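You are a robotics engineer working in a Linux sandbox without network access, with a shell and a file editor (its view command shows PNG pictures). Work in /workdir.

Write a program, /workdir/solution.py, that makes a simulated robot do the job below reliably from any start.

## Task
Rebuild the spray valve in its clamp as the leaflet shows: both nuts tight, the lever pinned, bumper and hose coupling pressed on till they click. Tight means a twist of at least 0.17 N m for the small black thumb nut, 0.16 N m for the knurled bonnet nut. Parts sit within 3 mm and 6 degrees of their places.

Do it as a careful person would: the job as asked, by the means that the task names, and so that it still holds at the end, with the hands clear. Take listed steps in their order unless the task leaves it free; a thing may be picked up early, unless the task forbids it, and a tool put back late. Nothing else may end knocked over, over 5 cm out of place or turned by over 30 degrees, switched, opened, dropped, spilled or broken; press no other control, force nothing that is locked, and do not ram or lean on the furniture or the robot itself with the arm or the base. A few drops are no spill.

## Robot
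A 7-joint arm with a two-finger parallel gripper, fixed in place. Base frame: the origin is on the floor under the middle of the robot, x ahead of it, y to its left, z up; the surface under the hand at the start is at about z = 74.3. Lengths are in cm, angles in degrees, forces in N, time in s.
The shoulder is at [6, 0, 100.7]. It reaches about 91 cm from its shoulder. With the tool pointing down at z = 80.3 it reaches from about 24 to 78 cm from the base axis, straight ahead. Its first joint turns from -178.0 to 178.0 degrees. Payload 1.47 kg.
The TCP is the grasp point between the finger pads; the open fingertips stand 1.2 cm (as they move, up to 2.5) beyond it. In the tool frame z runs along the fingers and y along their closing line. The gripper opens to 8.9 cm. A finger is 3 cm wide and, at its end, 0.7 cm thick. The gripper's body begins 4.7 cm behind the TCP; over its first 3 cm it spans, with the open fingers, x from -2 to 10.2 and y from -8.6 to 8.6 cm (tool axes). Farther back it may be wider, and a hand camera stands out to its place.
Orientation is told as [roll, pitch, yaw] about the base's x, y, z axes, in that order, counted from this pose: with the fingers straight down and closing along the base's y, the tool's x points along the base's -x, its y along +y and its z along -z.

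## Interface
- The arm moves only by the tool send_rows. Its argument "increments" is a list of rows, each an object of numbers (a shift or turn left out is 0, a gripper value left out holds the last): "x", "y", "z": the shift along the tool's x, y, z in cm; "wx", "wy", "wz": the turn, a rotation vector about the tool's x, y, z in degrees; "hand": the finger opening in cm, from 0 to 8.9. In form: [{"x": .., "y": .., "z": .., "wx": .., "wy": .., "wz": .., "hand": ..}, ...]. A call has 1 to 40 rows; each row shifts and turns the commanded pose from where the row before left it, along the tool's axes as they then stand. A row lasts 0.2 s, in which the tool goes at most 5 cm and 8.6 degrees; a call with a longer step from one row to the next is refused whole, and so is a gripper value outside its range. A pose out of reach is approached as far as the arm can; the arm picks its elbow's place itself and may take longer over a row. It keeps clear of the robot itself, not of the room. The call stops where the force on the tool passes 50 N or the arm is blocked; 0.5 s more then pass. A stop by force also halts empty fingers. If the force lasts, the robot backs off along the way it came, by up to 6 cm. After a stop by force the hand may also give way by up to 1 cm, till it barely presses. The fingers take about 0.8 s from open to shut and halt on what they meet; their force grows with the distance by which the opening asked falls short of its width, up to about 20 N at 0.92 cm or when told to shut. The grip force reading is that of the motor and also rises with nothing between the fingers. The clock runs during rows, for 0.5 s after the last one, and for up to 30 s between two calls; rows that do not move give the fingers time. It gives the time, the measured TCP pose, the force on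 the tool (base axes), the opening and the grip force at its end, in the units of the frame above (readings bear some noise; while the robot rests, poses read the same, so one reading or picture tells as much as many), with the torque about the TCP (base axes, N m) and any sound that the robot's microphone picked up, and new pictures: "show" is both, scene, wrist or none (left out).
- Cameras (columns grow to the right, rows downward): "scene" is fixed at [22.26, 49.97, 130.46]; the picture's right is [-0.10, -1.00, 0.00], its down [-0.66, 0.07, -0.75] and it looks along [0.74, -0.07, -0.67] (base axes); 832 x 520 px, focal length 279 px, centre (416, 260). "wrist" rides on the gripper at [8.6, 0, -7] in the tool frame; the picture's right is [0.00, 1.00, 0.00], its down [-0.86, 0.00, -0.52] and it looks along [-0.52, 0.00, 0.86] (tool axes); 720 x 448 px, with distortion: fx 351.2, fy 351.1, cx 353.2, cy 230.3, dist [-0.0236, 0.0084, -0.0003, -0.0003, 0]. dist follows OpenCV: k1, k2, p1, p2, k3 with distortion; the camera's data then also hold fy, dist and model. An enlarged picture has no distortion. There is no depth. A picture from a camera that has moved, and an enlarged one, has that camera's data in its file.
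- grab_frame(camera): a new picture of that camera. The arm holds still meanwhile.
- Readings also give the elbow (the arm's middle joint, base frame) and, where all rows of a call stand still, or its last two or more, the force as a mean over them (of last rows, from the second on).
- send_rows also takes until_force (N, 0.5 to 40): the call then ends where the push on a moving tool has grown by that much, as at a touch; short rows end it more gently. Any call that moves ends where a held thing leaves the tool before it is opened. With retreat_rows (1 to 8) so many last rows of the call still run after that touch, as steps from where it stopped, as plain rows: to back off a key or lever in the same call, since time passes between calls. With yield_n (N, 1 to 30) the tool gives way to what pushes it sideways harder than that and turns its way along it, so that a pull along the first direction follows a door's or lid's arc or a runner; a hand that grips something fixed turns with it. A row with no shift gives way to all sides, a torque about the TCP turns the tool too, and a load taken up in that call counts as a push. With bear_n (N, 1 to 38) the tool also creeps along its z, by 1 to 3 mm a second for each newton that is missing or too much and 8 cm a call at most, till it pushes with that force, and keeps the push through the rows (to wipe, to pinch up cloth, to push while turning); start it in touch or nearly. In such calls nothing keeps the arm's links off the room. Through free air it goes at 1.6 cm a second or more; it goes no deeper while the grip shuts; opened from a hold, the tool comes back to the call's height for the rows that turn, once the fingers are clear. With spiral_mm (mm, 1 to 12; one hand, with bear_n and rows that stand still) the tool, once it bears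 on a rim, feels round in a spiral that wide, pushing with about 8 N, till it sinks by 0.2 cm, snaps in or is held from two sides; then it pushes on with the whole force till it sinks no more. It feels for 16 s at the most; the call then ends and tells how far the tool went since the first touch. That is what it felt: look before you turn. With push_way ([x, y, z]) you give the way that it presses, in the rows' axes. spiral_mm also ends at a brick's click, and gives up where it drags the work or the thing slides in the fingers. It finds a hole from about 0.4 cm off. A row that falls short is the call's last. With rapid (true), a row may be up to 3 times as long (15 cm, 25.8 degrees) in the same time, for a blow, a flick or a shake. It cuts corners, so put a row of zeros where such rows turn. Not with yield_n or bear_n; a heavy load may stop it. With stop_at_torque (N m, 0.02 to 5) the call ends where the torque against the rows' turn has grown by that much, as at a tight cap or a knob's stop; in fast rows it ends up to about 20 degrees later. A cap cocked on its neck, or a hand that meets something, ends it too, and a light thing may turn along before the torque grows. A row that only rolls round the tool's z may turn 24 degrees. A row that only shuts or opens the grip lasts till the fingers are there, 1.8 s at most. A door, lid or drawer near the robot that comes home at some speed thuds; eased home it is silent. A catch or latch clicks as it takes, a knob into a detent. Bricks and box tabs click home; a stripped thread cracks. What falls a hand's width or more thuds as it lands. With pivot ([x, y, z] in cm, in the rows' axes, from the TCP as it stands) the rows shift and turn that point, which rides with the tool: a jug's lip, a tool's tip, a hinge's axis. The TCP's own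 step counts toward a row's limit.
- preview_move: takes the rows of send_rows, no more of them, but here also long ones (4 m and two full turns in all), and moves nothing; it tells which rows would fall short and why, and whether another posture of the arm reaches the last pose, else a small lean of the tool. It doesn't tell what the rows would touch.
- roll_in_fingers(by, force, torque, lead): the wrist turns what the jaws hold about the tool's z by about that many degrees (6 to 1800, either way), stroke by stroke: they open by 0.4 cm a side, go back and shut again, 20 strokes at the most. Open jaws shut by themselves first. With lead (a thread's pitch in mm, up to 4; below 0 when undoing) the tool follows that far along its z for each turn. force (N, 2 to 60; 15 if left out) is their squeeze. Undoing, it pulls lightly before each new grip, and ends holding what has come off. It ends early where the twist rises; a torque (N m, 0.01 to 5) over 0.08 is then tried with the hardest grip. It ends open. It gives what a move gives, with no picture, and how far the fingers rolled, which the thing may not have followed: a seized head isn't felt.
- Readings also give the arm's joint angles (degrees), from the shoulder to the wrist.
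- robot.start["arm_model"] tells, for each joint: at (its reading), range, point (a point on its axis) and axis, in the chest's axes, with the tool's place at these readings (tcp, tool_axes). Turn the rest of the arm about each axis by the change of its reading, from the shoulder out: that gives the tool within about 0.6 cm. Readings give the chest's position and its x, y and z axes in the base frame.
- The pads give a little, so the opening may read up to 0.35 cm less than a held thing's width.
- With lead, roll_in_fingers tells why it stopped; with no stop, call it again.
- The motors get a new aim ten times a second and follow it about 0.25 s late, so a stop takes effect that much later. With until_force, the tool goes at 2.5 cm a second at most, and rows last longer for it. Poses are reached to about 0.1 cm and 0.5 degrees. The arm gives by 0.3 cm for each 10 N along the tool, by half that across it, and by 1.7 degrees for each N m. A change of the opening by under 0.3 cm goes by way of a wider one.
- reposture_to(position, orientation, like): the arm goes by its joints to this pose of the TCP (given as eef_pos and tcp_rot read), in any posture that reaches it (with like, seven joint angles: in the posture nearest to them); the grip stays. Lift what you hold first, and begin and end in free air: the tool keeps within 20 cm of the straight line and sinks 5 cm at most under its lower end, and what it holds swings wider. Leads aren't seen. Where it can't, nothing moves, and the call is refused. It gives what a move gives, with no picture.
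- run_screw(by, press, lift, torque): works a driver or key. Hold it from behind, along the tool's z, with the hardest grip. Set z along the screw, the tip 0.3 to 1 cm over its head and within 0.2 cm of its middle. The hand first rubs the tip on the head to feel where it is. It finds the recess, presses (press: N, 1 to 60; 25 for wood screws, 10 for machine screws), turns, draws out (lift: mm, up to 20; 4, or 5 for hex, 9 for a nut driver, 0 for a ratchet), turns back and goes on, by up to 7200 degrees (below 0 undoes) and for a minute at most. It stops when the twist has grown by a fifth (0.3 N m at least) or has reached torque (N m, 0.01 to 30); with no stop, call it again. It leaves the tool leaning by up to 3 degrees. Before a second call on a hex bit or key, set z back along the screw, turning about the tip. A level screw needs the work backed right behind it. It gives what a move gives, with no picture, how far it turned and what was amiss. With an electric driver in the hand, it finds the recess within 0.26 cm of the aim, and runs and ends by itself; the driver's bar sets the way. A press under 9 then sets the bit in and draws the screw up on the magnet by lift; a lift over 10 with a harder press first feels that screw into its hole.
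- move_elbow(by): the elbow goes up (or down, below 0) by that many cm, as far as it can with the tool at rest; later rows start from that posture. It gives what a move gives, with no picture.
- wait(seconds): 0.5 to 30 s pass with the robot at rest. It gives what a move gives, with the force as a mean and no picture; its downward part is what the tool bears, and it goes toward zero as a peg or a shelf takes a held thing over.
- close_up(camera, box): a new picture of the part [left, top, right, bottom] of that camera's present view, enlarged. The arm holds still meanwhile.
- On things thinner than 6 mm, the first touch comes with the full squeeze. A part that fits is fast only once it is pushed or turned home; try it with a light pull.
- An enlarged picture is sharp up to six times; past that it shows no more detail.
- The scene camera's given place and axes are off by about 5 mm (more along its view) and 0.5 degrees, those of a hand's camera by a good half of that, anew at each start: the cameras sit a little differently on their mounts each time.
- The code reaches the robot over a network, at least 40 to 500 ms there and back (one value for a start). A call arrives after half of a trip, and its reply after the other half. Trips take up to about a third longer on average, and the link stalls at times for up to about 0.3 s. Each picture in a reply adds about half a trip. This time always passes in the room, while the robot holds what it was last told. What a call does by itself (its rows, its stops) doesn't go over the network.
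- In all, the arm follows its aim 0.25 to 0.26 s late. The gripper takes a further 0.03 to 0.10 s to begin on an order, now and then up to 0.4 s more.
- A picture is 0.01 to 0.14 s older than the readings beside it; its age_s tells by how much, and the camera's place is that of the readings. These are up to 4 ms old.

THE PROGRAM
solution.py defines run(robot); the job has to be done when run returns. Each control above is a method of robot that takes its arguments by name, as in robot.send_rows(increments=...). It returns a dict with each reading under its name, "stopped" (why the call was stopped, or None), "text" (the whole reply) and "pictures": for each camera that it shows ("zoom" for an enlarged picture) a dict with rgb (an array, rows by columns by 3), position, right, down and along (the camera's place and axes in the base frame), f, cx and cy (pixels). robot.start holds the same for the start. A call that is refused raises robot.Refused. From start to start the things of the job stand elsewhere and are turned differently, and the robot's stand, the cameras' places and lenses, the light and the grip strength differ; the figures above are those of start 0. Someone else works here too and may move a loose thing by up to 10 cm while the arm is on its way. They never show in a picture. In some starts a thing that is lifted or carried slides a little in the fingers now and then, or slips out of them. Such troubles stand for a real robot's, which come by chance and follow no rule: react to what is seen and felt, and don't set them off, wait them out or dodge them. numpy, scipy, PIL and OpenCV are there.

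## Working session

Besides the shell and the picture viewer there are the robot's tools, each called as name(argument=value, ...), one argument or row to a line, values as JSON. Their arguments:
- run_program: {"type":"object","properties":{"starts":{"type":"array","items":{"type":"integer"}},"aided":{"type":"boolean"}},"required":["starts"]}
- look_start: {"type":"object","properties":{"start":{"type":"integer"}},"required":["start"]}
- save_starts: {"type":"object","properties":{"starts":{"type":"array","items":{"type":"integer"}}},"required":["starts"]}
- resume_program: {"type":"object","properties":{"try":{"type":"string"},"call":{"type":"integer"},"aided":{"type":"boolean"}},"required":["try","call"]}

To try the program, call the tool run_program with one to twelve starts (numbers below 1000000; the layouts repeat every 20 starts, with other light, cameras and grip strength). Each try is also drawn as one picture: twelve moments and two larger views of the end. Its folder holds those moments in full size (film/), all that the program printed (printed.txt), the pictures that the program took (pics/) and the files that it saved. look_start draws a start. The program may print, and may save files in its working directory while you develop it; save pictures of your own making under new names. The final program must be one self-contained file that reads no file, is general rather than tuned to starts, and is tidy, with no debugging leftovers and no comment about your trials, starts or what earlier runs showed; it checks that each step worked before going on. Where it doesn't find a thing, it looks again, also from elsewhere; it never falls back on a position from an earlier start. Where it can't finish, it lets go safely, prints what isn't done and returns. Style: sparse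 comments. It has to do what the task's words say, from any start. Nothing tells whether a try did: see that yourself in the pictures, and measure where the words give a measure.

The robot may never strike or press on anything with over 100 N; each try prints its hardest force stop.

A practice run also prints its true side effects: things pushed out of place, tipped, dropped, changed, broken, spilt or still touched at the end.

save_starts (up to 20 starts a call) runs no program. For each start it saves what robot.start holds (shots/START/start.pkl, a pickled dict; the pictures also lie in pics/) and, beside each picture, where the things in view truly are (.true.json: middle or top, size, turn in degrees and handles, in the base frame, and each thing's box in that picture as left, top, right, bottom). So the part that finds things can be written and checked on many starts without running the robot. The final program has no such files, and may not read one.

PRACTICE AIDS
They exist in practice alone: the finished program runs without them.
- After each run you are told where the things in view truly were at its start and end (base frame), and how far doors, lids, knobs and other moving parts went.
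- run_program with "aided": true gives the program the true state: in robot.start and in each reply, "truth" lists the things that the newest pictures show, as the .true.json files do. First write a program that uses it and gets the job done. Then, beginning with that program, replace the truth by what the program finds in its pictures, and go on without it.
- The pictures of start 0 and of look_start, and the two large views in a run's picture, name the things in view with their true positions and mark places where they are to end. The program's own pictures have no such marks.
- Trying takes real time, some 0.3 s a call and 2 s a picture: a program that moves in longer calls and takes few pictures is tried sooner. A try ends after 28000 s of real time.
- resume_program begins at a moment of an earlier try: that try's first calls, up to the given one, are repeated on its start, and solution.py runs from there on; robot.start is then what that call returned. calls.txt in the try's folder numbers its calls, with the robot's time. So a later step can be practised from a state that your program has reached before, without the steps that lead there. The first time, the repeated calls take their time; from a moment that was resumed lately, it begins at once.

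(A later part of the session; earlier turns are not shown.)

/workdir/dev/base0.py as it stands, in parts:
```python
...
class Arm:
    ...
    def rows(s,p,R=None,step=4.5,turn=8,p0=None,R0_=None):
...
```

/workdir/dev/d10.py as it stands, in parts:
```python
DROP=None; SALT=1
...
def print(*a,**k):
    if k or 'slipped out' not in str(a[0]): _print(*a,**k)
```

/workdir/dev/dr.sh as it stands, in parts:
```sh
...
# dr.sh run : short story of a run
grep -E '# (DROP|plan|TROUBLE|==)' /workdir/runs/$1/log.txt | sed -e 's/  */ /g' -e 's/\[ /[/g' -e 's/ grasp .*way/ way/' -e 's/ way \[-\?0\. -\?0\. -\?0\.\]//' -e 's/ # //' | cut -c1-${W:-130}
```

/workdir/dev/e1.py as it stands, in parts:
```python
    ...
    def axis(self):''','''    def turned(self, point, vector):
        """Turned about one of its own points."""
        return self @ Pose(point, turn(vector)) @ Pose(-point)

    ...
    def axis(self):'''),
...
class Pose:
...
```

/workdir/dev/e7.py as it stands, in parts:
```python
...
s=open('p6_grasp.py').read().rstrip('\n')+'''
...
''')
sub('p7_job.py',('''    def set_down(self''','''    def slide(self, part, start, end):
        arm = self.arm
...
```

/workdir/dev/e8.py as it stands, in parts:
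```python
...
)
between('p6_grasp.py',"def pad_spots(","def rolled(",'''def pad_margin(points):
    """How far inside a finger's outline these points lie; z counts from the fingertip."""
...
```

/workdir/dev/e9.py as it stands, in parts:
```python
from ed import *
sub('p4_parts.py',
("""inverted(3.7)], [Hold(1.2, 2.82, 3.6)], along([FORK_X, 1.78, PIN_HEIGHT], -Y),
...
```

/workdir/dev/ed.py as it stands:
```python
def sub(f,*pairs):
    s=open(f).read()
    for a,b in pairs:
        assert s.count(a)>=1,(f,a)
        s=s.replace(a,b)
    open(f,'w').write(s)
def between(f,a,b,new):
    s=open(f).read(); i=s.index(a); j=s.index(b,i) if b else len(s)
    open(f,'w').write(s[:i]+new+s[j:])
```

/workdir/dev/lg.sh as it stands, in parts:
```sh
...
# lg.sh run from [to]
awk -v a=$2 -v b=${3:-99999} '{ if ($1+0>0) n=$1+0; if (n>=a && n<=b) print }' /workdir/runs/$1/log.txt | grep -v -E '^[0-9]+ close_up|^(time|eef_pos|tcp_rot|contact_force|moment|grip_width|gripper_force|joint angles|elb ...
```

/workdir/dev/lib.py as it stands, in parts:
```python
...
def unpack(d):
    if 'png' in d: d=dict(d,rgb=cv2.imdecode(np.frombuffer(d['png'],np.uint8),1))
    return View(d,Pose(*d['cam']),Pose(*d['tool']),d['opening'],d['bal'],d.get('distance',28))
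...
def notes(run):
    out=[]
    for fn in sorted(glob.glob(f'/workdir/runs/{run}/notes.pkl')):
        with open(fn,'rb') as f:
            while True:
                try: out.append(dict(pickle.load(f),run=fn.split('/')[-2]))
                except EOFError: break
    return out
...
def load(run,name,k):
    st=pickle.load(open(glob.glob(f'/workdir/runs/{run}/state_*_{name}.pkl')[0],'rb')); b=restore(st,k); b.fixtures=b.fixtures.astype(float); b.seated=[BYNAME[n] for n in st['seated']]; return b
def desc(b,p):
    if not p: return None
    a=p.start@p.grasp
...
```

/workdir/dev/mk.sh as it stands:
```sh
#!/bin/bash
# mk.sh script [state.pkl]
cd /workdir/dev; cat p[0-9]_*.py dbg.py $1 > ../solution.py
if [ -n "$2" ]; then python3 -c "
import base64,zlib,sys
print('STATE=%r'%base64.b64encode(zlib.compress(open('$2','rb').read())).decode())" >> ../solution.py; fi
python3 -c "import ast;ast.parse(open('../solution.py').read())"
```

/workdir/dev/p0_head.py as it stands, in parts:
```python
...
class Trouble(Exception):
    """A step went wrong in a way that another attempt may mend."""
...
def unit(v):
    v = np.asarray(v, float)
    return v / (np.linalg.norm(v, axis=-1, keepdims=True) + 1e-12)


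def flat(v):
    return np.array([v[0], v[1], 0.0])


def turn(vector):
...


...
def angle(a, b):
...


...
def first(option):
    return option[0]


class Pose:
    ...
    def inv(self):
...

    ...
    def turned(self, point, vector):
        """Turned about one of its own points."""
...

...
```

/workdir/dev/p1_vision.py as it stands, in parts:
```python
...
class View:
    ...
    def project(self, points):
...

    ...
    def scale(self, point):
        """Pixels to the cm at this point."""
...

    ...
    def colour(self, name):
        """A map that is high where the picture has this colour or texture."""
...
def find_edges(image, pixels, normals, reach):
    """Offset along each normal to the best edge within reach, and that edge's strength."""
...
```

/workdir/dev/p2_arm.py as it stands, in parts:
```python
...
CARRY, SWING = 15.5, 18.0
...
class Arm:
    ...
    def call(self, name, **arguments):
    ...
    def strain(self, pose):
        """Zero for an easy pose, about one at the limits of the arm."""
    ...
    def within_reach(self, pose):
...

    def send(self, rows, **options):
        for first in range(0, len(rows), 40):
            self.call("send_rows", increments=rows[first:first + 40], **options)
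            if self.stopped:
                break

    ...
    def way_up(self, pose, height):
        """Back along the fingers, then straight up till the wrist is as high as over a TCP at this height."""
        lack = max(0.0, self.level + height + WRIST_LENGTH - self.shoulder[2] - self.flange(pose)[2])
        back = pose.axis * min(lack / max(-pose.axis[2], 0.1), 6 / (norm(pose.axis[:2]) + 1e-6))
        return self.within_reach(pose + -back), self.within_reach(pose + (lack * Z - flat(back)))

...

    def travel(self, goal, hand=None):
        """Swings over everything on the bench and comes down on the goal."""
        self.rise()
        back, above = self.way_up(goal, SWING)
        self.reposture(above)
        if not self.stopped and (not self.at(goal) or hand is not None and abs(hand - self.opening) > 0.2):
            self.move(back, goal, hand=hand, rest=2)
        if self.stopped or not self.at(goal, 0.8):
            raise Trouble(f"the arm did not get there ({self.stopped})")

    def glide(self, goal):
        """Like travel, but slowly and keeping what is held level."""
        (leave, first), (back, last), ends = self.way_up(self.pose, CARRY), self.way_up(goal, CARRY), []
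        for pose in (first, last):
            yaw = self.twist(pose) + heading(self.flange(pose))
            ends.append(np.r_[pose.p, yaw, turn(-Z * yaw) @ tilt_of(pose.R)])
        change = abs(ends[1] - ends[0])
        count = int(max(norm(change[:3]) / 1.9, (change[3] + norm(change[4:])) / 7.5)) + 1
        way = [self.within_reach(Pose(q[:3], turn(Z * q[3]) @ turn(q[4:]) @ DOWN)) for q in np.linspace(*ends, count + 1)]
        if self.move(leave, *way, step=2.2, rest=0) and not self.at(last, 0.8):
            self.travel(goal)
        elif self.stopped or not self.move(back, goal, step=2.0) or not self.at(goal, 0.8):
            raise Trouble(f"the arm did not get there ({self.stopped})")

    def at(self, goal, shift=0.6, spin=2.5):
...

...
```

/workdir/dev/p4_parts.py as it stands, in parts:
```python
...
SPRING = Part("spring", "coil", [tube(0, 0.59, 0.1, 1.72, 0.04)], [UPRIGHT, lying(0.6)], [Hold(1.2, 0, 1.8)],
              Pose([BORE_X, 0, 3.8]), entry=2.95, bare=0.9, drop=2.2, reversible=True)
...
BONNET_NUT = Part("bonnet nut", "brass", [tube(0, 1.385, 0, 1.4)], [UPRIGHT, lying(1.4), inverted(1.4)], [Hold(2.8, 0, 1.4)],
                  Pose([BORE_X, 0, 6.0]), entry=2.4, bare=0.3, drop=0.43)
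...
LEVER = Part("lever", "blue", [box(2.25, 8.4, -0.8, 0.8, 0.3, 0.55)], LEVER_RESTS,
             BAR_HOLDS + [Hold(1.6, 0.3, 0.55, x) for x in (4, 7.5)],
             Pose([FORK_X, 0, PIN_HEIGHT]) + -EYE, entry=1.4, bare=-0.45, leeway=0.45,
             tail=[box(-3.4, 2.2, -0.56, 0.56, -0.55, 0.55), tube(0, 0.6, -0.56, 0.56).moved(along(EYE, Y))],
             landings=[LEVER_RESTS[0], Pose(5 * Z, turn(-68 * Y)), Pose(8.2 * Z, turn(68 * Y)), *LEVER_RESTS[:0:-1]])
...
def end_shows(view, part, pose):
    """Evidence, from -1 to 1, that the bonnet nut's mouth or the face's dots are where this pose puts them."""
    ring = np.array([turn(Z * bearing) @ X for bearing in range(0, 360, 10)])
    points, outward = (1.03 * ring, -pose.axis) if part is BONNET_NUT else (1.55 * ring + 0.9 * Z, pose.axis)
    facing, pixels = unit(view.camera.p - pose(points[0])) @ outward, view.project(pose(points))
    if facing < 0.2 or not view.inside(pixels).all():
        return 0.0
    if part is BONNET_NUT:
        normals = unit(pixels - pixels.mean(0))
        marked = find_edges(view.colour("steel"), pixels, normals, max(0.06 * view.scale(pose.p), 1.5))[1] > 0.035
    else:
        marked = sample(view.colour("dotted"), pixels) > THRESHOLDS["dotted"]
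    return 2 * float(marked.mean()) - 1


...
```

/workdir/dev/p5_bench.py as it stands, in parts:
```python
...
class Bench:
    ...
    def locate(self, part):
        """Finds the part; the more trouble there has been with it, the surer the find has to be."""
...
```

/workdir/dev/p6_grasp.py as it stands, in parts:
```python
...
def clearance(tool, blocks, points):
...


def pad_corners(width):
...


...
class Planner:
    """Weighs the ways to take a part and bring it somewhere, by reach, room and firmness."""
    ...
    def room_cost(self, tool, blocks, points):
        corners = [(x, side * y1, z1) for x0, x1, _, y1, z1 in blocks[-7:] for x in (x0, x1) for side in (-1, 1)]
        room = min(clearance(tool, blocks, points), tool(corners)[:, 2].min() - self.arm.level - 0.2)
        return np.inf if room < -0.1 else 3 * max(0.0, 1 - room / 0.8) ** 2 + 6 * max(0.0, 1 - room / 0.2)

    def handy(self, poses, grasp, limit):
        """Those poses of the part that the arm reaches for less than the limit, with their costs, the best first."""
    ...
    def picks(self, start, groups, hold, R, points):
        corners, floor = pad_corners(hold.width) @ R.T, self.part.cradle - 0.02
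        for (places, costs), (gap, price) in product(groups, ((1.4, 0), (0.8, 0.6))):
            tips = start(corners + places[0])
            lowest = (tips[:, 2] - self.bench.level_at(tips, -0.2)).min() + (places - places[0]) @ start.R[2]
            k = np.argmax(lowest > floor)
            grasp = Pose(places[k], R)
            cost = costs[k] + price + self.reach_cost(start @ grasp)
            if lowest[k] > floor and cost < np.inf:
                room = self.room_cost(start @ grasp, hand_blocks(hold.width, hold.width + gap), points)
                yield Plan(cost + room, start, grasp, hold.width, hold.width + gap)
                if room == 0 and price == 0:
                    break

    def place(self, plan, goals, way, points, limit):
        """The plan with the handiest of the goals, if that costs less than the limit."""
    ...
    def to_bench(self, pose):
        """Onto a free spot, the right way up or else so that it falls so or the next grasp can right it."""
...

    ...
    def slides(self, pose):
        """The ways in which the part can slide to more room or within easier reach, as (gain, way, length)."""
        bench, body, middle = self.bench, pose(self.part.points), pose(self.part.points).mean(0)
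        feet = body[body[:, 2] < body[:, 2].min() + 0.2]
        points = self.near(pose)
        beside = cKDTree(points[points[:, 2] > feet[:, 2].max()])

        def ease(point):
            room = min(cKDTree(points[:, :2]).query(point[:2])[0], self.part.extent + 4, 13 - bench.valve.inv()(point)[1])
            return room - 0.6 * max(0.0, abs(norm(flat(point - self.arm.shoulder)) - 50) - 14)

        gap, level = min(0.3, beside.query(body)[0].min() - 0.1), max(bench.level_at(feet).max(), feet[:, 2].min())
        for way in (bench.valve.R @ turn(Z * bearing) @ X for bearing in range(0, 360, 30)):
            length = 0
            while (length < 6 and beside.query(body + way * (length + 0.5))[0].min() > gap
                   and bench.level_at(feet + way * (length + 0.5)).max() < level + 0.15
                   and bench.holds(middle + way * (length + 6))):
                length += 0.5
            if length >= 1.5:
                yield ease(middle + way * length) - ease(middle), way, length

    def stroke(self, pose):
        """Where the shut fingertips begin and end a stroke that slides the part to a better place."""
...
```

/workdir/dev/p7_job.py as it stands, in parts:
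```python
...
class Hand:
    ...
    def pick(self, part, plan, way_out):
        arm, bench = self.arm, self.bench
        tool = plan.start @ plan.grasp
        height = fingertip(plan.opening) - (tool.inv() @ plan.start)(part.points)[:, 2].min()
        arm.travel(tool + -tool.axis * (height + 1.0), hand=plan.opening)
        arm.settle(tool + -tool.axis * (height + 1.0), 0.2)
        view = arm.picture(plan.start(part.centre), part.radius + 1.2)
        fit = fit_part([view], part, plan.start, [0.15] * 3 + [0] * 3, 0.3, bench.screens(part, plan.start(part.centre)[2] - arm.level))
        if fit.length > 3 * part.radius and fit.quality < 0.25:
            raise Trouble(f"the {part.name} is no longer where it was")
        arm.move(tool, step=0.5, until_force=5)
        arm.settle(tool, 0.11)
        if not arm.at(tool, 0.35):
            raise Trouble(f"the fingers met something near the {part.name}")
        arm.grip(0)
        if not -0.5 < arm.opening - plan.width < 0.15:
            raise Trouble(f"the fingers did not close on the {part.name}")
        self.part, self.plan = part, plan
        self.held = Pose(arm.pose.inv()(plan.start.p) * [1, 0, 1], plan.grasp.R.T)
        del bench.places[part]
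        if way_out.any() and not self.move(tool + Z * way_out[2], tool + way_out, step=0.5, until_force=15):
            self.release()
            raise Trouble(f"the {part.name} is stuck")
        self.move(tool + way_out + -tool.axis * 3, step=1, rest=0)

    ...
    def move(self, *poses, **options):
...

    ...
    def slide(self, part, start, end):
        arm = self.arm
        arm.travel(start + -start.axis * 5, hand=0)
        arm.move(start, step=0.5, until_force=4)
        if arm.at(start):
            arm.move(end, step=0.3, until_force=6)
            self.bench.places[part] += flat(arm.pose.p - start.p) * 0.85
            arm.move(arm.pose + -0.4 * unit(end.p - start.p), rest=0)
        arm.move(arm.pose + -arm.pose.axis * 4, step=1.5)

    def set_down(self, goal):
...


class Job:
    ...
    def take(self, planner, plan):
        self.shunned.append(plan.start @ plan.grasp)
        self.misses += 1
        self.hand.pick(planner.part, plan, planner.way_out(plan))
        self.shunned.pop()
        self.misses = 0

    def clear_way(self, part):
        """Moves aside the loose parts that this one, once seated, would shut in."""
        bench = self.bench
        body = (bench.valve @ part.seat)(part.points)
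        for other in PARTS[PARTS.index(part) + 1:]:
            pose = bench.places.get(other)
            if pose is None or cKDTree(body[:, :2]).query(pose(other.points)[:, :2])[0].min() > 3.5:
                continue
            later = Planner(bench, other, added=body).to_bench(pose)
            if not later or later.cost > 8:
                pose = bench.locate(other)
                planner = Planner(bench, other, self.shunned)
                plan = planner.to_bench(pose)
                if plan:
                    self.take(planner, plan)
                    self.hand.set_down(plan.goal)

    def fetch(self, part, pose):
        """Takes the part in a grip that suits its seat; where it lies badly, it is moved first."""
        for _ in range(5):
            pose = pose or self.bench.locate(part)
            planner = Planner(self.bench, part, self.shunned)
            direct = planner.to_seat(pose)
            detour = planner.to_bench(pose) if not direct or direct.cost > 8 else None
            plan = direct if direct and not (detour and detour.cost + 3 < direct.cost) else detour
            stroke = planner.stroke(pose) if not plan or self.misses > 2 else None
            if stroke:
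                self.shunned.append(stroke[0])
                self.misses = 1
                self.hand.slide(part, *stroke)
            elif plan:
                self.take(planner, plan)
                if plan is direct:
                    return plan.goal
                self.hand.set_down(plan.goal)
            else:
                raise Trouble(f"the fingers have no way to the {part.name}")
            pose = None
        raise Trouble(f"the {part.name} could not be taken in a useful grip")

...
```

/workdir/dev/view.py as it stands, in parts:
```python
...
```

View /workdir/pics/m.png

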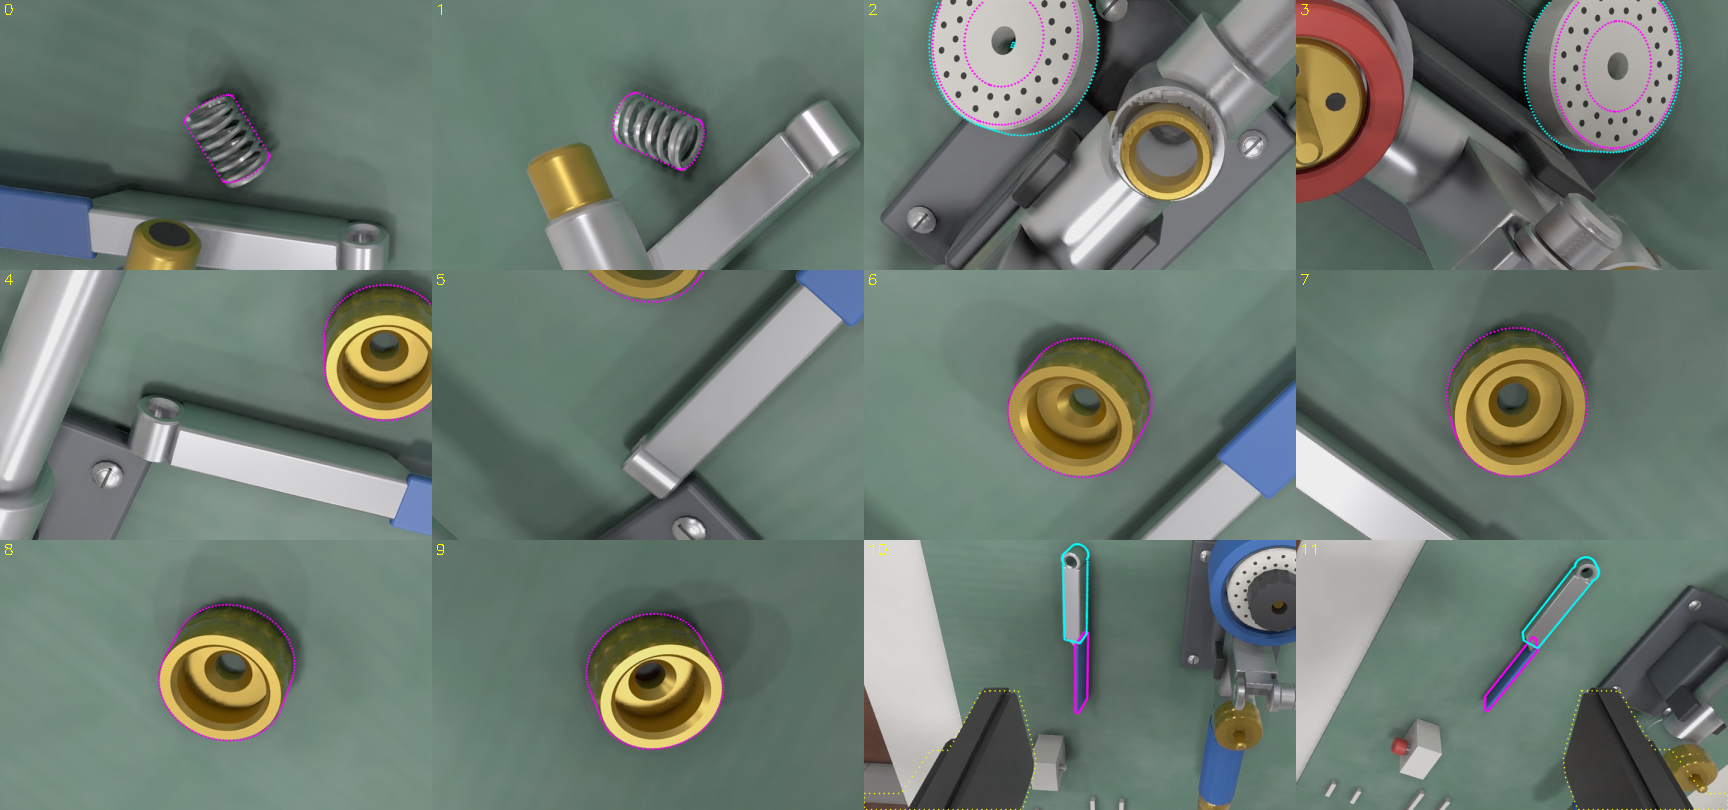

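```bash
cd /workdir/dev; cat p1_vision.py | sed -n 1,175p; cat > t25.py <<'E'
from lib import *
ns=[n for n in notes('036_start8') if n['tag']=='inspect' and n['part']=='bonnet nut']
for n in ns[:5]:
    pose=Pose(*n['fit']); 
    for v in n['views']:
        view=unpack(v); o=[]
        for w in (pose,pose.turned(BONNET_NUT.centre,180*X)):
            ring = np.array([turn(Z * bearing) @ X for bearing in range(0, 360, 10)])
            if w.axis[2]>0.5: continue
            for r in (0.9,0.95,1.0,1.03,1.06,1.1):
                px=view.project(w(r*ring)); e=find_edges(view.colour('steel'),px,unit(px-px.mean(0)),max(.06*view.scale(w.p),1.5))[1]; o.append('%.2f'%(e>.035).mean())
            print(n['n'],round(angle(pose.axis,Z)),round(end_shows(view,BONNET_NUT,w),2),o)
E
python3 t25.py;  grep -n -A9 'plan lever cost 8.2' ../runs/036_start8/log.txt | sed -e 's/  */ /g' -e 's/\[ /[/g' | sed -e "s/ {position.*} \[/ [/" -e "s/{'mean force'[^}]*}//" | cut -c1-200 | head -16
```

```text
# ---------------------------------------------------------------- pictures

class View:
    """A picture with the camera that took it."""

    def __init__(self, picture, camera, tool=None, opening=None, balance=1.0, distance=28.0):
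        self.rgb = picture["rgb"].astype(np.float32) * np.float32(balance)
        self.camera, self.tool, self.opening = camera, tool, opening
        self.f = picture["f"]
        self.density = self.f / distance
        self.centre = np.array([picture["cx"], picture["cy"]]) - 0.5
        self.size = np.array(self.rgb.shape[1::-1])
        self.cache = {}

    def project(self, points):
        q = (np.asarray(points) - self.camera.p) @ self.camera.R
        return self.centre + self.f * q[..., :2] / np.maximum(q[..., 2:], 0.5)

    def ray(self, pixels):
        q = (np.asarray(pixels, float) - self.centre) / self.f
        return np.concatenate([q, np.ones(q.shape[:-1] + (1,))], -1) @ self.camera.R.T

    def on_level(self, pixels, z):
        d = self.ray(pixels)
        return self.camera.p + d * ((z - self.camera.p[2]) / np.minimum(d[..., 2:], -1e-3))

    def scale(self, point):
        """Pixels to the cm at this point."""
        return self.f / max(float((point - self.camera.p) @ self.camera.axis), 0.5)

    def inside(self, pixels, border=0):
        return ((pixels >= border) & (pixels <= self.size - 1 - border)).all(-1)

    def mask(self, meshes, pose=Pose()):
        mask = np.zeros(self.size[::-1], np.uint8)
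        for mesh in meshes:
            points = pose(mesh.points)
            ahead = (points - self.camera.p) @ self.camera.axis > 0.5
            seen = ((pose.inv()(self.camera.p) - mesh.middles) * mesh.normals).sum(1) > 0
            pixels = np.round(np.clip(self.project(points), -8000, 8000) * 8).astype(np.int32)
            for quad in pixels[mesh.quads[seen & ahead[mesh.quads].all(1)]]:
                cv2.fillConvexPoly(mask, quad, 1, shift=3)
        return mask

    def window(self, image, point, half):
        """The geometry of a coarse square cut-out round the point, and that cut-out of the image."""
        cut, shrink = copy(self), min(1.0, 16 / self.scale(point))
        side = 2 * int(half * shrink * self.scale(point)) + 1
        corner = np.round(shrink * self.project(point)) - side // 2
        cut.f, cut.centre, cut.size = shrink * self.f, shrink * self.centre - corner, np.array([side, side])
        return cut, cv2.warpAffine(image, np.c_[shrink * np.eye(2), -corner], (side, side))

    def hand_mask(self):
        if "hand" not in self.cache:
            meshes = [] if self.tool is None else hand_meshes(self.opening)
            self.cache["hand"] = self.mask(meshes, self.tool)
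        return self.cache["hand"]

    def hidden(self, blockers):
        if self.cache.get("blockers") is not blockers:
            self.cache.update(blockers=blockers, hidden=self.hand_mask() | self.mask(blockers))
        return self.cache["hidden"]

    def recoloured(self, gain):
        self.rgb, self.cache = self.rgb * np.float32(gain), {}
        return self

    def disc(self, width):
        size = max(3, int(width * self.density) // 2 * 2 + 1)
        return cv2.getStructuringElement(cv2.MORPH_ELLIPSE, (size, size))

    def colour(self, name):
        """A map that is high where the picture has this colour or texture."""
        if name not in self.cache:
            r, g, b = cv2.split(cv2.GaussianBlur(self.rgb, (0, 0), 0.8))
            total = r + g + b + 25
            self.cache[name] = {
                "red": lambda: (r - 1.25 * np.maximum(g, b)) / total,
                "blue": lambda: (b - np.maximum(g, r)) / total,
                "brass": lambda: (np.minimum(r, g) - b) / total,
                "green": lambda: (g - (0.75 * r + 0.25 * b)) / total,
                "black": lambda: 0.3 * np.log(100 / (g + 12)) - 3 * np.maximum(
                    (np.ptp([r, g, b], axis=0) - 4) / total - 0.02, 0),
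                "white": lambda: 0.3 * np.log((np.minimum(r, b) + 12) / 140) - np.ptp([r, g, b], axis=0) / total,
                "steel": lambda: np.dstack([0.25 * np.log(total), 2 * (g - r) / total, 2 * (g - b) / total]),
                "dotted": self.dotted,
                "coil": lambda: self.coil(total),
                "wire": lambda: self.wire(total),
            }[name]()
        return self.cache[name]

    def dotted(self):
        grey = cv2.GaussianBlur(self.rgb.mean(2), (0, 0), max(0.5, 0.03 * self.density))
        ground = cv2.morphologyEx(grey, cv2.MORPH_CLOSE, self.disc(0.4))
        depth = (ground - grey) / (ground + 10) * (ground > 110)
        return cv2.dilate(depth, self.disc(0.55))

    def coil(self, total):
        dx, dy = (cv2.Sobel(np.log(total), -1, *order) / 8 for order in ((1, 0), (0, 1)))
        xx, xy, yy = (cv2.GaussianBlur(m, (0, 0), 0.22 * self.density) for m in (dx * dx, dx * dy, dy * dy))
        tangle = np.sqrt(np.maximum((xx + yy) / 2 - np.hypot((xx - yy) / 2, xy), 0))
        return tangle - np.maximum(0.45 * cv2.dilate(tangle, self.disc(1.6)) - 0.02, 0)

    def wire(self, total):
        slope = np.hypot(*(cv2.Sobel(np.log(total), -1, *order) / 8 for order in ((1, 0), (0, 1))))
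        slope = cv2.morphologyEx(slope, cv2.MORPH_CLOSE, self.disc(0.3))
        return 0.12 * np.log(cv2.morphologyEx(slope, cv2.MORPH_OPEN, self.disc(0.5)) + 0.01)


def sample(image, pixels):
    pixels = np.asarray(pixels, np.float32)
    grid = pixels.reshape(-1, pixels.shape[-2], 2)
    values = cv2.remap(image, grid[..., 0], grid[..., 1], cv2.INTER_LINEAR, borderMode=cv2.BORDER_REPLICATE)
    return values.reshape(pixels.shape[:-1] + image.shape[2:])


def grow(mask, pixels):
    size = 2 * int(round(pixels)) + 1
    return cv2.dilate(mask.astype(np.uint8), np.ones((size, size), np.uint8))


def outline(view, meshes, pose, hidden):
    """Model points on the visible outline, with outward normals in the picture."""
    eye = pose.inv()(view.camera.p)
    rims = [mesh.rim(eye, 0.1) for mesh in meshes]
    points, ways = (np.concatenate(part) for part in zip(*rims))
    pixels = view.project(pose(points))
    normals = unit((view.project(pose(points + 0.01 * ways)) - pixels) @ [[0, 1], [-1, 0]])
    if not len(points):
        return points, normals
    mask = view.mask(meshes, pose)
    side = 1.0 * sample(mask, pixels - 2 * normals) - sample(mask, pixels + 2 * normals)
    keep = (abs(side) > 0.8) & view.inside(pixels, 3) & (sample(hidden, pixels) == 0)
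    return points[keep], (normals * np.sign(side)[:, None])[keep]


def find_edges(image, pixels, normals, reach):
    """Offset along each normal to the best edge within reach, and that edge's strength."""
    steps = np.arange(-int(reach) - 3, int(reach) + 4, dtype=float)
    profile = sample(image, pixels[:, None] + steps[None, :, None] * normals[:, None])
    fall = (profile[:, :-4] + profile[:, 1:-3] - profile[:, 3:-1] - profile[:, 4:]) / 2
    if fall.ndim == 3:
        fall = np.linalg.norm(fall, axis=2)
    steps = steps[2:-2]
    best = (fall * np.exp(-0.5 * (steps / reach) ** 2))[:, 1:-1].argmax(1) + 1
    a, b, c = (fall[np.arange(len(best)), best + k] for k in (-1, 0, 1))
    offset = steps[best] + np.clip(0.5 * (a - c) / np.minimum(a - 2 * b + c, -1e-6), -1, 1)
    return offset, np.where(b >= np.maximum(a, c), b, 0)


def dot_offsets(view, rings, pose):
    """Like outline and find_edges, for small dots that lie on rings (radius, height)."""
    if "dots" not in view.cache:
        view.cache["dots"] = dark_spots(view, pose.p, 0.075)
    spots, (radii, heights) = view.cache["dots"], np.array(rings).T
    eye, rays = pose.inv()(view.camera.p), view.ray(spots) @ pose.R
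    hits = (eye + rays * (heights[0] - eye[2]) / rays[:, 2:]) * [1, 1, 0]
    gaps = abs(np.linalg.norm(hits, axis=1)[:, None] - radii)
    near = gaps.min(1) < 0.3
    points = (unit(hits) * radii[gaps.argmin(1), None] + heights[0] * Z)[near]
    pixels = view.project(pose(points))
    normals = unit((view.project(pose(points + 0.01 * np.cross(Z, points))) - pixels) @ [[0, 1], [-1, 0]])
    offset = ((spots[near] - pixels) * normals).sum(1)
    return tuple(np.repeat(a, 3, 0) for a in (points, normals, offset, np.ones(len(points))))


@dataclass
class Fit:
    pose: Pose
    quality: float = 0.0        # the share of the outline in sight that lies on edges
    length: float = 0.0         # how much of the outline is in sight
    guise: object = None        # the model that was fitted


def fit_outline(views, looks, pose, slack, reach=0.3, blockers=()):
416 0 -1.0 ['0.00', '0.00', '0.00', '0.00', '0.00', '0.00']
416 0 -1.0 ['0.00', '0.00', '0.00', '0.00', '0.00', '0.06']
437 0 0.0 ['0.72', '0.58', '0.50', '0.42', '0.86', '0.67']
437 0 0.0 ['0.39', '0.39', '0.19', '0.36', '0.36', '0.28']
441 0 0.0 ['0.53', '0.75', '0.53', '0.50', '0.61', '0.86']
441 0 -0.06 ['0.33', '0.58', '0.86', '0.47', '0.47', '1.00']
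534 180 0.0 ['0.47', '0.67', '0.69', '0.50', '0.69', '0.94']
534 180 -0.22 ['0.58', '0.69', '0.56', '0.39', '0.72', '0.94']
556 90 0.0 ['0.03', '0.08', '0.11', '0.08', '0.11', '0.17']
556 90 -0.22 ['0.03', '0.08', '0.11', '0.08', '0.11', '0.17', '0.22', '0.25', '0.33', '0.39', '0.50', '0.64']
556 90 0.0 ['0.39', '0.28', '0.28', '0.33', '0.22', '0.14']
556 90 0.0 ['0.39', '0.28', '0.28', '0.33', '0.22', '0.14', '0.19', '0.22', '0.53', '0.31', '0.44', '0.31']
1093: # plan lever cost 8.2 at [6.78 -10.51 0.72] ax [0.03 0.98 0.21] tilts 46 49 grasp [0.74 -2.21 0. ] way [0. 0. 0.]
1094-897 1842.8 repo [18.92 -13.69 25.61] 3.4 [10.7 44.7] F [0.6 0.1 0.3] Mz -0.01 w 8.87 0.0 [-8, 30, 24, 82, 32, 85, -130] {'stops so far': '1, the hardest at 50 N'}
1095-898 1845.4 send {9} [13.08 -12.32 8.34] 3.3 [10.9 45. ] F [-0.1 -0.8 0.2] Mz 0.01 w 2.51 0.1 [-3, 40, 26, 97, 33, 62, -140] 
1096-899 close_up
1097- # pick lever q0.63 L14.3 [0.06 -0.01 0.04] [0. 0. 0.] true-fit [3.99 0.53 1.82] {'tilt': 0}
1098-900 1850.1 send {17, until_force: 5} [7.75 -11.06 3.19] 3.4 [10.8 45. ] F [-0.4 -0.1 1.2] Mz -0.02 w 2.51 0.3 [2, 44, 27, 100, 35, 52, -141] stopped in row 17: the force on the tool changed by as
1099- # TROUBLE the fingers met something near the lever
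1100-901 1851.5 send {2} [7.76 -11.03 3.24] 3.4 [10.8 45.1] F [0.2 0.9 2. ] Mz -0.02 w 3.55 0.0 [2, 44, 27, 100, 35, 52, -141] 
1101-902 1852.9 send {3} [10.06 -11.42 5.29] 3.4 [10.8 45. ] F [-0.1 -0. -0.6] Mz 0.01 w 3.55 0.1 [0, 43, 27, 99, 34, 56, -140] {'stops so far': '1, the hardest at 50 N'}
1102-903 1855.4 send {8} [15.93 -13.06 25.64] 3.3 [10.9 44.9] F [-0.1 0.4 -0.5] Mz 0.0 w 3.55 0.1 [-8, 28, 28, 86, 32, 82, -128] {'stops so far': '1, the hardest at 50 N'}
```

```bash
cd /workdir/dev; cat > e10.py <<'E'
from ed import *
sub('p4_parts.py',("(1.03 * ring, -pose.axis)","(1.11 * ring, -pose.axis)"))
sub('p2_arm.py',
("        return self.within_reach(pose + -back), self.within_reach(pose + (lack * Z - flat(back)))",
 "        return [self.within_reach(pose + shift) for shift in (-back / 2, -back, lack * Z - flat(back))]"),
("def travel(self, goal, hand=None):","def travel(self, goal, hand=None, **options):"),
("        back, above = self.way_up(goal, SWING)\n","        above, *down = self.way_up(goal, SWING)[::-1]\n"),
("self.move(back, goal, hand=hand, rest=2)","self.move(*down, goal, hand=hand, rest=2, **options)"),
("        (leave, first), (back, last), ends = self.way_up(self.pose, CARRY), self.way_up(goal, CARRY), []\n        for pose in (first, last):",
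 "        (*up, top), (above, *down), ends = self.way_up(self.pose, CARRY), self.way_up(goal, CARRY)[::-1], []\n        for pose in (top, above):"),
("if self.move(leave, *way, step=2.2, rest=0) and not self.at(last, 0.8):","if self.move(*up, *way, step=2.2, rest=0) and not self.at(above, 0.8):"),
("not self.move(back, goal, step=2.0)","not self.move(*down, goal, step=2.0)"),
("""        for first in range(0, len(rows), 40):
            self.call("send_rows", increments=rows[first:first + 40], **options)""","""        for k in range(0, len(rows), 40):
            self.call("send_rows", increments=rows[k:k + 40], **options)"""),
)
sub('p6_grasp.py',
("""        room = min(clearance(tool, blocks, points), tool(corners)[:, 2].min() - self.arm.level - 0.2)
""","""        room = min(clearance(tool, blocks, points), tool(corners)[:, 2].min() - self.arm.level - 0.2)
        if room > -0.1 and self.arm.strain(tool) > 0.3:
            room = min(room, clearance(self.arm.within_reach(tool + -6 * tool.axis), blocks, points))
"""),
("""        corners, floor = pad_corners(hold.width) @ R.T, self.part.cradle - 0.02
        for (places, costs), (gap, price) in product(groups, ((1.4, 0), (0.8, 0.6))):
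            tips = start(corners + places[0])
""","""        floor = self.part.cradle - 0.02
        for (places, costs), (gap, price) in product(groups, ((1.4, 0), (0.8, 0.6))):
            tips = start(np.vstack([pad_corners(hold.width), pad_corners(hold.width + gap)]) @ R.T + places[0])
"""),
("""            if length >= 1.5:
                yield ease(middle + way * length) - ease(middle), way, length
""","""            for length in np.arange(length, 1.4, -1.5):
                yield ease(middle + way * length) - ease(middle), way, length
"""),
)
sub('p7_job.py',
("arm.travel(tool + -tool.axis * (height + 1.0), hand=plan.opening)","arm.travel(tool + -tool.axis * (height + 1.0), hand=plan.opening, until_force=8)"),
("arm.travel(start + -start.axis * 5, hand=0)","arm.travel(start + -start.axis * 5, hand=0, until_force=8)"),
("        self.misses = 0\n\n    def clear_way","        self.misses = self.bench.troubles[planner.part] = 0\n\n    def clear_way"),
)
between('p7_job.py',"    def clear_way(","    def fetch(",'''    def neighbours(self, part, pose, reach):
        """The loose parts within reach of the part at this pose, the nearest first."""
        body = cKDTree(pose(part.points)[:, :2])
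        gaps = [(body.query(place(other.points)[:, :2])[0].min(), other) for other, place in self.bench.places.items()
                if other is not part and other not in self.bench.seated]
        return [other for gap, other in sorted(gaps, key=first) if gap < reach]

    def put_aside(self, part):
        pose = self.bench.locate(part)
        planner = Planner(self.bench, part, self.shunned)
        plan = planner.to_bench(pose)
        if plan:
            self.take(planner, plan)
            self.hand.set_down(plan.goal)
        return bool(plan)

    def clear_way(self, part):
        """Moves aside the loose parts that this one, once seated, would shut in."""
        bench, seat = self.bench, self.bench.valve @ part.seat
        for other in self.neighbours(part, seat, 3.5):
            later = Planner(bench, other, added=seat(part.points)).to_bench(bench.places[other])
            if not later or later.cost > 8:
                self.put_aside(other)

''')
sub('p7_job.py',
("""            else:
                raise Trouble(f"the fingers have no way""","""            elif not any(map(self.put_aside, self.neighbours(part, pose, 6))):
                raise Trouble(f"the fingers have no way"""))
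E
python3 e10.py; grep -n "def load" -A12 lib.py; cat > t26.py <<'E'
from lib import *
import time
b=load('036_start12','dropspring',12); 
n=[n for n in notes('036_start12') if n['tag']=='inspect' and n['part']=='spring'][3]; pose=Pose(*n['fit']); b.places[SPRING]=pose
print({p.name:b.valve.inv()(q.p).round(1) for p,q in b.places.items()})
pl=Planner(b,SPRING); t=time.time(); s=pl.stroke(pose); print(s and (b.valve.inv()(s[0].p).round(1),((s[1].p-s[0].p)@b.valve.R).round(1),(s[0].axis@b.valve.R).round(2)),time.time()-t)
del b.places[LEVER]; pl=Planner(b,SPRING); print(desc(b,pl.to_bench(pose)))
E
OPENBLAS_NUM_THREADS=1 python3 t26.py
```

```text
53:def load(run,name,k):
54-    st=pickle.load(open(glob.glob(f'/workdir/runs/{run}/state_*_{name}.pkl')[0],'rb')); b=restore(st,k); b.fixtures=b.fixtures.astype(float); b.seated=[BYNAME[n] for n in st['seated']]; return b
55-def desc(b,p):
56-    if not p: return None
57-    a=p.start@p.grasp
58-    return 'cost %.1f tilts %.0f %.0f'%(p.cost,angle(a.axis,-Z),angle((p.goal@p.grasp).axis,-Z)),b.valve.inv()(a.p).round(1),(a.axis@b.valve.R).round(2),(a.R[:,0]@b.valve.R).round(2),round(b.arm.strain(a),2)
{'lever': array([17.9, -0.1,  0.6]), 'sleeve': array([26. , -8.6,  1.5]), 'coupling': array([ 28.9, -16.1,   1.1]), 'stem': array([ 0.6, -4.1,  0.1]), 'bonnet nut': array([ -1.3, -24.7,  -0.3]), 'pin': array([ 20.9, -11.6,   1.9]), 'gasket': array([0., 0., 7.]), 'spray face': array([0. , 0. , 7.5]), 'thumb nut': array([0. , 0. , 8.4]), 'bumper': array([0., 0., 6.]), 'spring': array([19.9, -0.6,  0.6])}
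(array([21. , -3.4,  2.7]), array([-0. ,  2.1,  0. ]), array([-0.5 ,  0.5 , -0.71])) 28.830571174621582
None
```

```bash
cd /workdir/dev; rm -rf ../runs/034_start129/pics ../runs/034_start129/notes.pkl; ./mk.sh d10.py
```

```text
(no output)
```

run_program(
  starts=[205,310,416],
  aided=true,
)

```text
start 205: the program ran to its end; ended at 2247 s after 1236 calls; force stops 0; side effects: sv gasket on the floor; sv nut on the floor; sv grip on the floor; picture: runs/037_start205/film.png
truly, at the start (base frame, cm): face gasket middle [28.2, 42.9, 74.5], turned -19.0 degrees; spray face middle [32.8, 60.7, 74.7], turned 150.0 degrees; valve spring middle [47.3, 50.0, 75.2], turned -61.0 degrees; valve stem middle [35.8, 36.5, 75.7], turned -25.0 degrees; grip sleeve middle [49.7, 18.6, 75.6], turned 45.0 degrees; squeeze lever middle [62.5, 29.4, 74.9], turned -8.0 degrees; pivot pin middle [40.4, 21.2, 76.1], turned -45.0 degrees; small black thumb nut middle [53.8, 23.7, 74.9], turned -50.0 degrees; rubber bumper middle [38.1, 52.6, 75.5], turned -124.0 degrees; knurled bonnet nut middle [33.0, 18.9, 75.0], turned -70.0 degrees; hose coupling middle [45.2, 12.7, 75.5], turned -135.0 degrees
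truly, at the end (base frame, cm): valve stem middle [42.0, 38.4, 81.3], turned 135.0 degrees; grip sleeve middle [26.5, -57.1, 1.4], turned -24.0 degrees; squeeze lever middle [42.8, 37.6, 83.2], turned -45.0 degrees; pivot pin middle [38.7, 41.6, 83.3], turned 136.0 degrees; rubber bumper middle [34.9, 45.5, 81.6], turned -96.0 degrees; knurled bonnet nut middle [42.0, 38.5, 81.0], turned 59.0 degrees; hose coupling middle [49.5, 30.9, 78.8], turned 45.0 degrees; spray valve leaflet middle [64.0, 56.0, 87.3], turned -50.0 degrees
FAILED gasket the gasket was not found ([-77.36, -108.47, -72.06], {'tilt': 90})
FAILED spray face the spray face was not found ([-20.7, 33.18, 0.24], {'tilt': 180})
FAILED thumb nut the thumb nut was not found ([-94.04, -204.68, -72.86], {'tilt': 90})
Trouble: the bonnet nut is no longer where it was.
FAILED sleeve the sleeve was not found ([66.53, -78.66, -72.76], {'tilt': 90})
The valve is rebuilt.

start 310: the program ran to its end; ended at 3950 s after 1922 calls; force stops 0; side effects: sv nut is still touched; picture: runs/037_start310/film.png
truly, at the start (base frame, cm): face gasket middle [42.2, -13.4, 74.5], turned -95.0 degrees; spray face middle [50.8, -29.6, 74.7], turned -85.0 degrees; valve spring middle [34.9, -48.3, 74.9], turned 36.0 degrees; valve stem middle [54.3, -40.7, 75.7], turned -67.0 degrees; grip sleeve middle [48.4, -47.0, 75.6], turned 0.0 degrees; squeeze lever middle [48.3, -16.5, 74.9], turned 88.0 degrees; pivot pin middle [43.6, -38.5, 76.1], turned -90.0 degrees; small black thumb nut middle [37.1, -6.2, 74.9], turned -167.0 degrees; rubber bumper middle [65.1, -8.7, 75.5], turned 102.0 degrees; knurled bonnet nut middle [68.0, -17.8, 75.0], turned 109.0 degrees; hose coupling middle [41.0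, -47.9, 75.5], turned 180.0 degrees
truly, at the end (base frame, cm): face gasket middle [57.0, -17.5, 81.6], turned -103.0 degrees; spray face middle [56.9, -19.9, 82.2], turned -101.0 degrees; valve spring middle [43.8, -20.4, 74.9], turned 138.0 degrees; valve stem middle [54.3, -40.7, 75.7], turned -67.0 degrees; grip sleeve middle [56.9, -33.2, 78.7], turned 0.0 degrees; squeeze lever middle [48.3, -16.5, 74.9], turned 88.0 degrees; pivot pin middle [43.6, -38.5, 76.1], turned -90.0 degrees; rubber bumper middle [40.9, -28.6, 75.5], turned -133.0 degrees; knurled bonnet nut middle [56.5, -27.3, 81.7], turned 132.0 degrees; hose coupling middle [56.9, -38.1, 78.8], turned -178.0 degrees; spray valve leaflet middle [84.1, -25.0, 87.3], turned -90.0 degrees
Trouble: the fingers did not close on the spray face.
Trouble: the fingers did not close on the spray face.
FAILED thumb nut the thumb nut was not found ([-8.37, -53.23, -59.61], {'tilt': 180})
Trouble: the bumper did not go in.
Trouble: the bumper did not go in.
Trouble: the bumper did not go in.
Trouble: the bumper did not go in.
Trouble: the bumper did not go in.
FAILED bumper too many steps ([11.12, -16.08, 1.29], {'tilt': 0})
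Trouble: the fingers did not close on the spring.
Trouble: the fingers did not close on the spring.
Trouble: the fingers did not close on the spring.
Trouble: the fingers did not close on the spring.
FAILED spring too many steps ([3.23, -14.96, 0.69], {'tilt': 90})
Trouble: the fingers have no way to the bonnet nut.
FAILED bonnet nut too many steps ([9.86, -0.48, 7.49], {'tilt': 180})
Trouble: the coupling did not click.
The valve is rebuilt.

start 416: the program ran to its end; ended at 1904 s after 1007 calls; force stops 0; side effects: sv nut on the floor; picture: runs/037_start416/film.png
truly, at the start (base frame, cm): face gasket middle [50.7, -2.4, 74.5], turned -106.0 degrees; spray face middle [63.7, -27.3, 74.7], turned 127.0 degrees; valve spring middle [54.9, -32.9, 75.2], turned -28.0 degrees; valve stem middle [65.9, -0.6, 75.7], turned -162.0 degrees; grip sleeve middle [48.4, -42.0, 75.6], turned 0.0 degrees; squeeze lever middle [59.4, -40.1, 74.9], turned 157.0 degrees; pivot pin middle [43.6, -33.5, 76.1], turned -90.0 degrees; small black thumb nut middle [33.2, -6.1, 74.6], turned 72.0 degrees; rubber bumper middle [66.8, -17.8, 75.5], turned 179.0 degrees; knurled bonnet nut middle [48.6, -20.6, 75.0], turned -159.0 degrees; hose coupling middle [41.0, -42.9, 75.5], turned 180.0 degrees
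truly, at the end (base frame, cm): face gasket middle [56.9, -12.5, 81.6], turned 88.0 degrees; spray face middle [56.9, -12.5, 82.3], turned 81.0 degrees; grip sleeve middle [56.9, -28.2, 78.8], turned 180.0 degrees; squeeze lever middle [56.9, -23.7, 83.2], turned -90.0 degrees; pivot pin middle [56.8, -17.9, 83.3], turned -90.0 degrees; rubber bumper middle [56.9, -12.5, 81.6], turned 25.0 degrees; knurled bonnet nut middle [56.9, -22.5, 81.0], turned 128.0 degrees; hose coupling middle [56.9, -33.1, 78.8], turned 1.0 degrees; spray valve leaflet middle [84.9, -24.5, 87.3], turned -92.0 degrees
FAILED thumb nut the thumb nut was not found ([-266.24, -229.65, -72.86], {'tilt': 90})
Trouble: the arm did not get there (None).
The valve is rebuilt.
```

```bash
cd /workdir/dev; cat > dr2.sh <<'E'
#!/bin/bash
# dr2.sh run : only what follows drops, in brief
grep -E '# (DROP|plan|TROUBLE)' /workdir/runs/$1/log.txt | sed -e 's/  */ /g' -e 's/\[ /[/g' -e 's/ grasp .*way/ way/' -e 's/ way \[-\?0\. -\?0\. -\?0\.\]//' -e 's/ # //' -e 's/ tilts / t/' -e 's/ cost / c/' | grep -v 'slipped out' | awk '/^DROP/{d=1;name=$2; printf "\n%s:",$2; next} /^plan/{ if (!d) next; if ($2!=name && $2!="stroke") next; sub(/^plan [a-z ]+ c/,"c"); sub(/^plan /,"") } {printf " | %s",substr($0,1,75)}'; echo
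E
chmod +x dr2.sh; for r in $(ls ../runs | tail -3); do echo "#### $r"; ./dr2.sh $r; done
```

```text
#### 037_start205

gasket: | TROUBLE the gasket was not found
spray: | TROUBLE the spray face was not found
thumb: | TROUBLE the thumb nut was not found
bumper: | c4.0 at [0.43 0.57 6.55] ax [0.27 0.42 0.87] t30 0 way [0. 0. 3.87]
spring: | c7.5 at [3.07 -5.56 0.6 ] ax [-0.73 -0.69 0. ] t55 35 | c2.6 at [12.97 -10.12 -0. ] ax [-0. -0. 1.] t5 5
stem: | c6.3 at [5.2 -6.32 0.83] ax [-0.03 -0.98 -0.18] t35 34 | c8.7 at [7. -10.9 0.77] ax [-0.98 -0.1 -0.17] t60 40 | c2.5 at [6.03 -10.93 -0. ] ax [-0. 0. 1.] t5 5 | TROUBLE the bonnet nut is no longer where it was
bonnet: | c2.4 at [7.67 -18.86 0. ] ax [0. -0. 1.] t10 10
sleeve: | TROUBLE the sleeve was not found
coupling: | c2.8 at [23.32 -7.95 1.18] ax [0.67 0.74 0. ] t5 5
lever:
pin: | c1.8 at [15.51 -17.63 0.37] ax [0. 1. 0.1] t9 10 | c3.4 at [8.18 -13.96 0.3 ] ax [0.88 0.46 0.1 ] t11 0
#### 037_start310

gasket: | c5.5 at [-1.84 -7.91 1.22] ax [0.06 0.58 0.81] t21 40
spray: | c1.1 at [0.2 -0.09 8.86] ax [0.01 -0.04 1. ] t3 0 way [0. 0. 1.21] | TROUBLE the fingers did not close on the spray face | c1.0 at [-0.11 -0.09 8.25] ax [-0.01 0.02 1. ] t1 0 way [0. 0. 1.77] | TROUBLE the fingers did not close on the spray face
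thumb: | TROUBLE the thumb nut was not found
bumper: | c1.6 at [-5.55 0.09 0. ] ax [-0. 0. 1.] t5 5 | TROUBLE the bumper did not go in | c1.7 at [11.1 -15.94 0. ] ax [-0. 0. 1.] t5 5 | TROUBLE the bumper did not go in | c1.7 at [10.95 -16.1 0. ] ax [-0. 0. 1.] t5 5 | TROUBLE the bumper did not go in | c2.9 at [10.99 -16.04 0. ] ax [-0. -0. 1.] t15 15 | TROUBLE the bumper did not go in | c3.3 at [10.94 -15.89 0. ] ax [0. 0. 1.] t5 5 | TROUBLE the bumper did not go in
spring: | c8.9 at [14.89 -5.91 0.6 ] ax [0.66 -0.75 -0. ] t55 35 | TROUBLE the fingers did not close on the spring | c9.9 at [14.02 -4.88 0.6 ] ax [-0.21 -0.98 0. ] t50 40 | TROUBLE the fingers did not close on the spring | c13.0 at [14.66 -4.49 0.6 ] ax [-0.52 -0.86 0. ] t55 35 | TROUBLE the fingers did not close on the spring | stroke spring [12.32 -4.23 3.25] by [3.6 -0. 0. ] axis [0. 0. -1.] | c4.2 at [16.5 -4. 0.6] ax [-0.96 -0.27 -0. ] t11 5 | c12.2 at [3.19 -14.1 0.6 ] ax [-0.04 -1. 0. ] t56 35 | TROUBLE the fingers did not close on the spring
bonnet: | TROUBLE the fingers have no way to the bonnet nut | c20.6 at [-4.41 14.64 1.1 ] ax [-0. -0. -1.] t40 40 | c7.1 at [14.92 -8.11 1.4 ] ax [0. -0. -1.] t55 35 | c6.2 at [-11.06 -1.59 1.4 ] ax [0. 1. -0.] t30 60 | c1.5 at [10.18 0.02 6.69] ax [0.02 0.01 1. ] t1 0 way [0. 0. 2.34] | c1.5 at [10.18 -0.08 6.73] ax [0.05 0. 1. ] t3 0 way [0. 0. 2.33]
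sleeve: | c1.0 at [22.18 -5.64 1.34] ax [1. 0. -0.] t0 0
coupling: | c4.3 at [25.11 -11.86 0.84] ax [-0.68 -0.1 0.73] t33 15 | TROUBLE the coupling did not click | c1.1 at [14.67 -7.5 1.18] ax [0.64 -0.77 -0. ] t0 0
#### 037_start416

gasket: | c3.5 at [0.8 0.39 7.22] ax [0.25 0.1 0.96] t16 0 way [0. 0. 1.46]
spray: | c0.9 at [15.06 6.94 0. ] ax [0. 0. 1.] t0 0
thumb: | TROUBLE the thumb nut was not found
bumper: | c3.4 at [6.66 -6.81 0.87] ax [-0.19 0.2 0.96] t7 10
spring: | c3.8 at [14.67 13.56 -0.3 ] ax [0. 0. 1.] t15 15 | c1.8 at [15.21 10.08 0. ] ax [0. -0. 1.] t0 0
stem: | c1.5 at [-6.76 6.1 0. ] ax [-0. 0. 1.] t0 0
bonnet: | c1.7 at [9.15 -8.18 0. ] ax [-0. 0. 1.] t0 0
sleeve: | TROUBLE the arm did not get there (None) | c1.2 at [6.96 -15.6 1.34] ax [0.64 0.77 0. ] t5 5
coupling: | c1.1 at [27.05 -11.78 1.18] ax [1. 0.02 0. ] t0 0
lever: | c10.9 at [7.45 6.46 0.69] ax [-0.24 -0.95 0.21] t41 53 | c7.8 at [-1.71 -10.67 0.58] ax [-0. 0. -1.] t55 57 | c9.8 at [-5.82 -17.35 0.65] ax [-0. 0.01 -1. ] t60 52 | c2.4 at [5.1 -11.52 0.57] ax [0. 0. 1.] t0 0
pin: | c3.2 at [9.03 -13.44 0.3 ] ax [0.82 -0.56 0.1 ] t6 0
```

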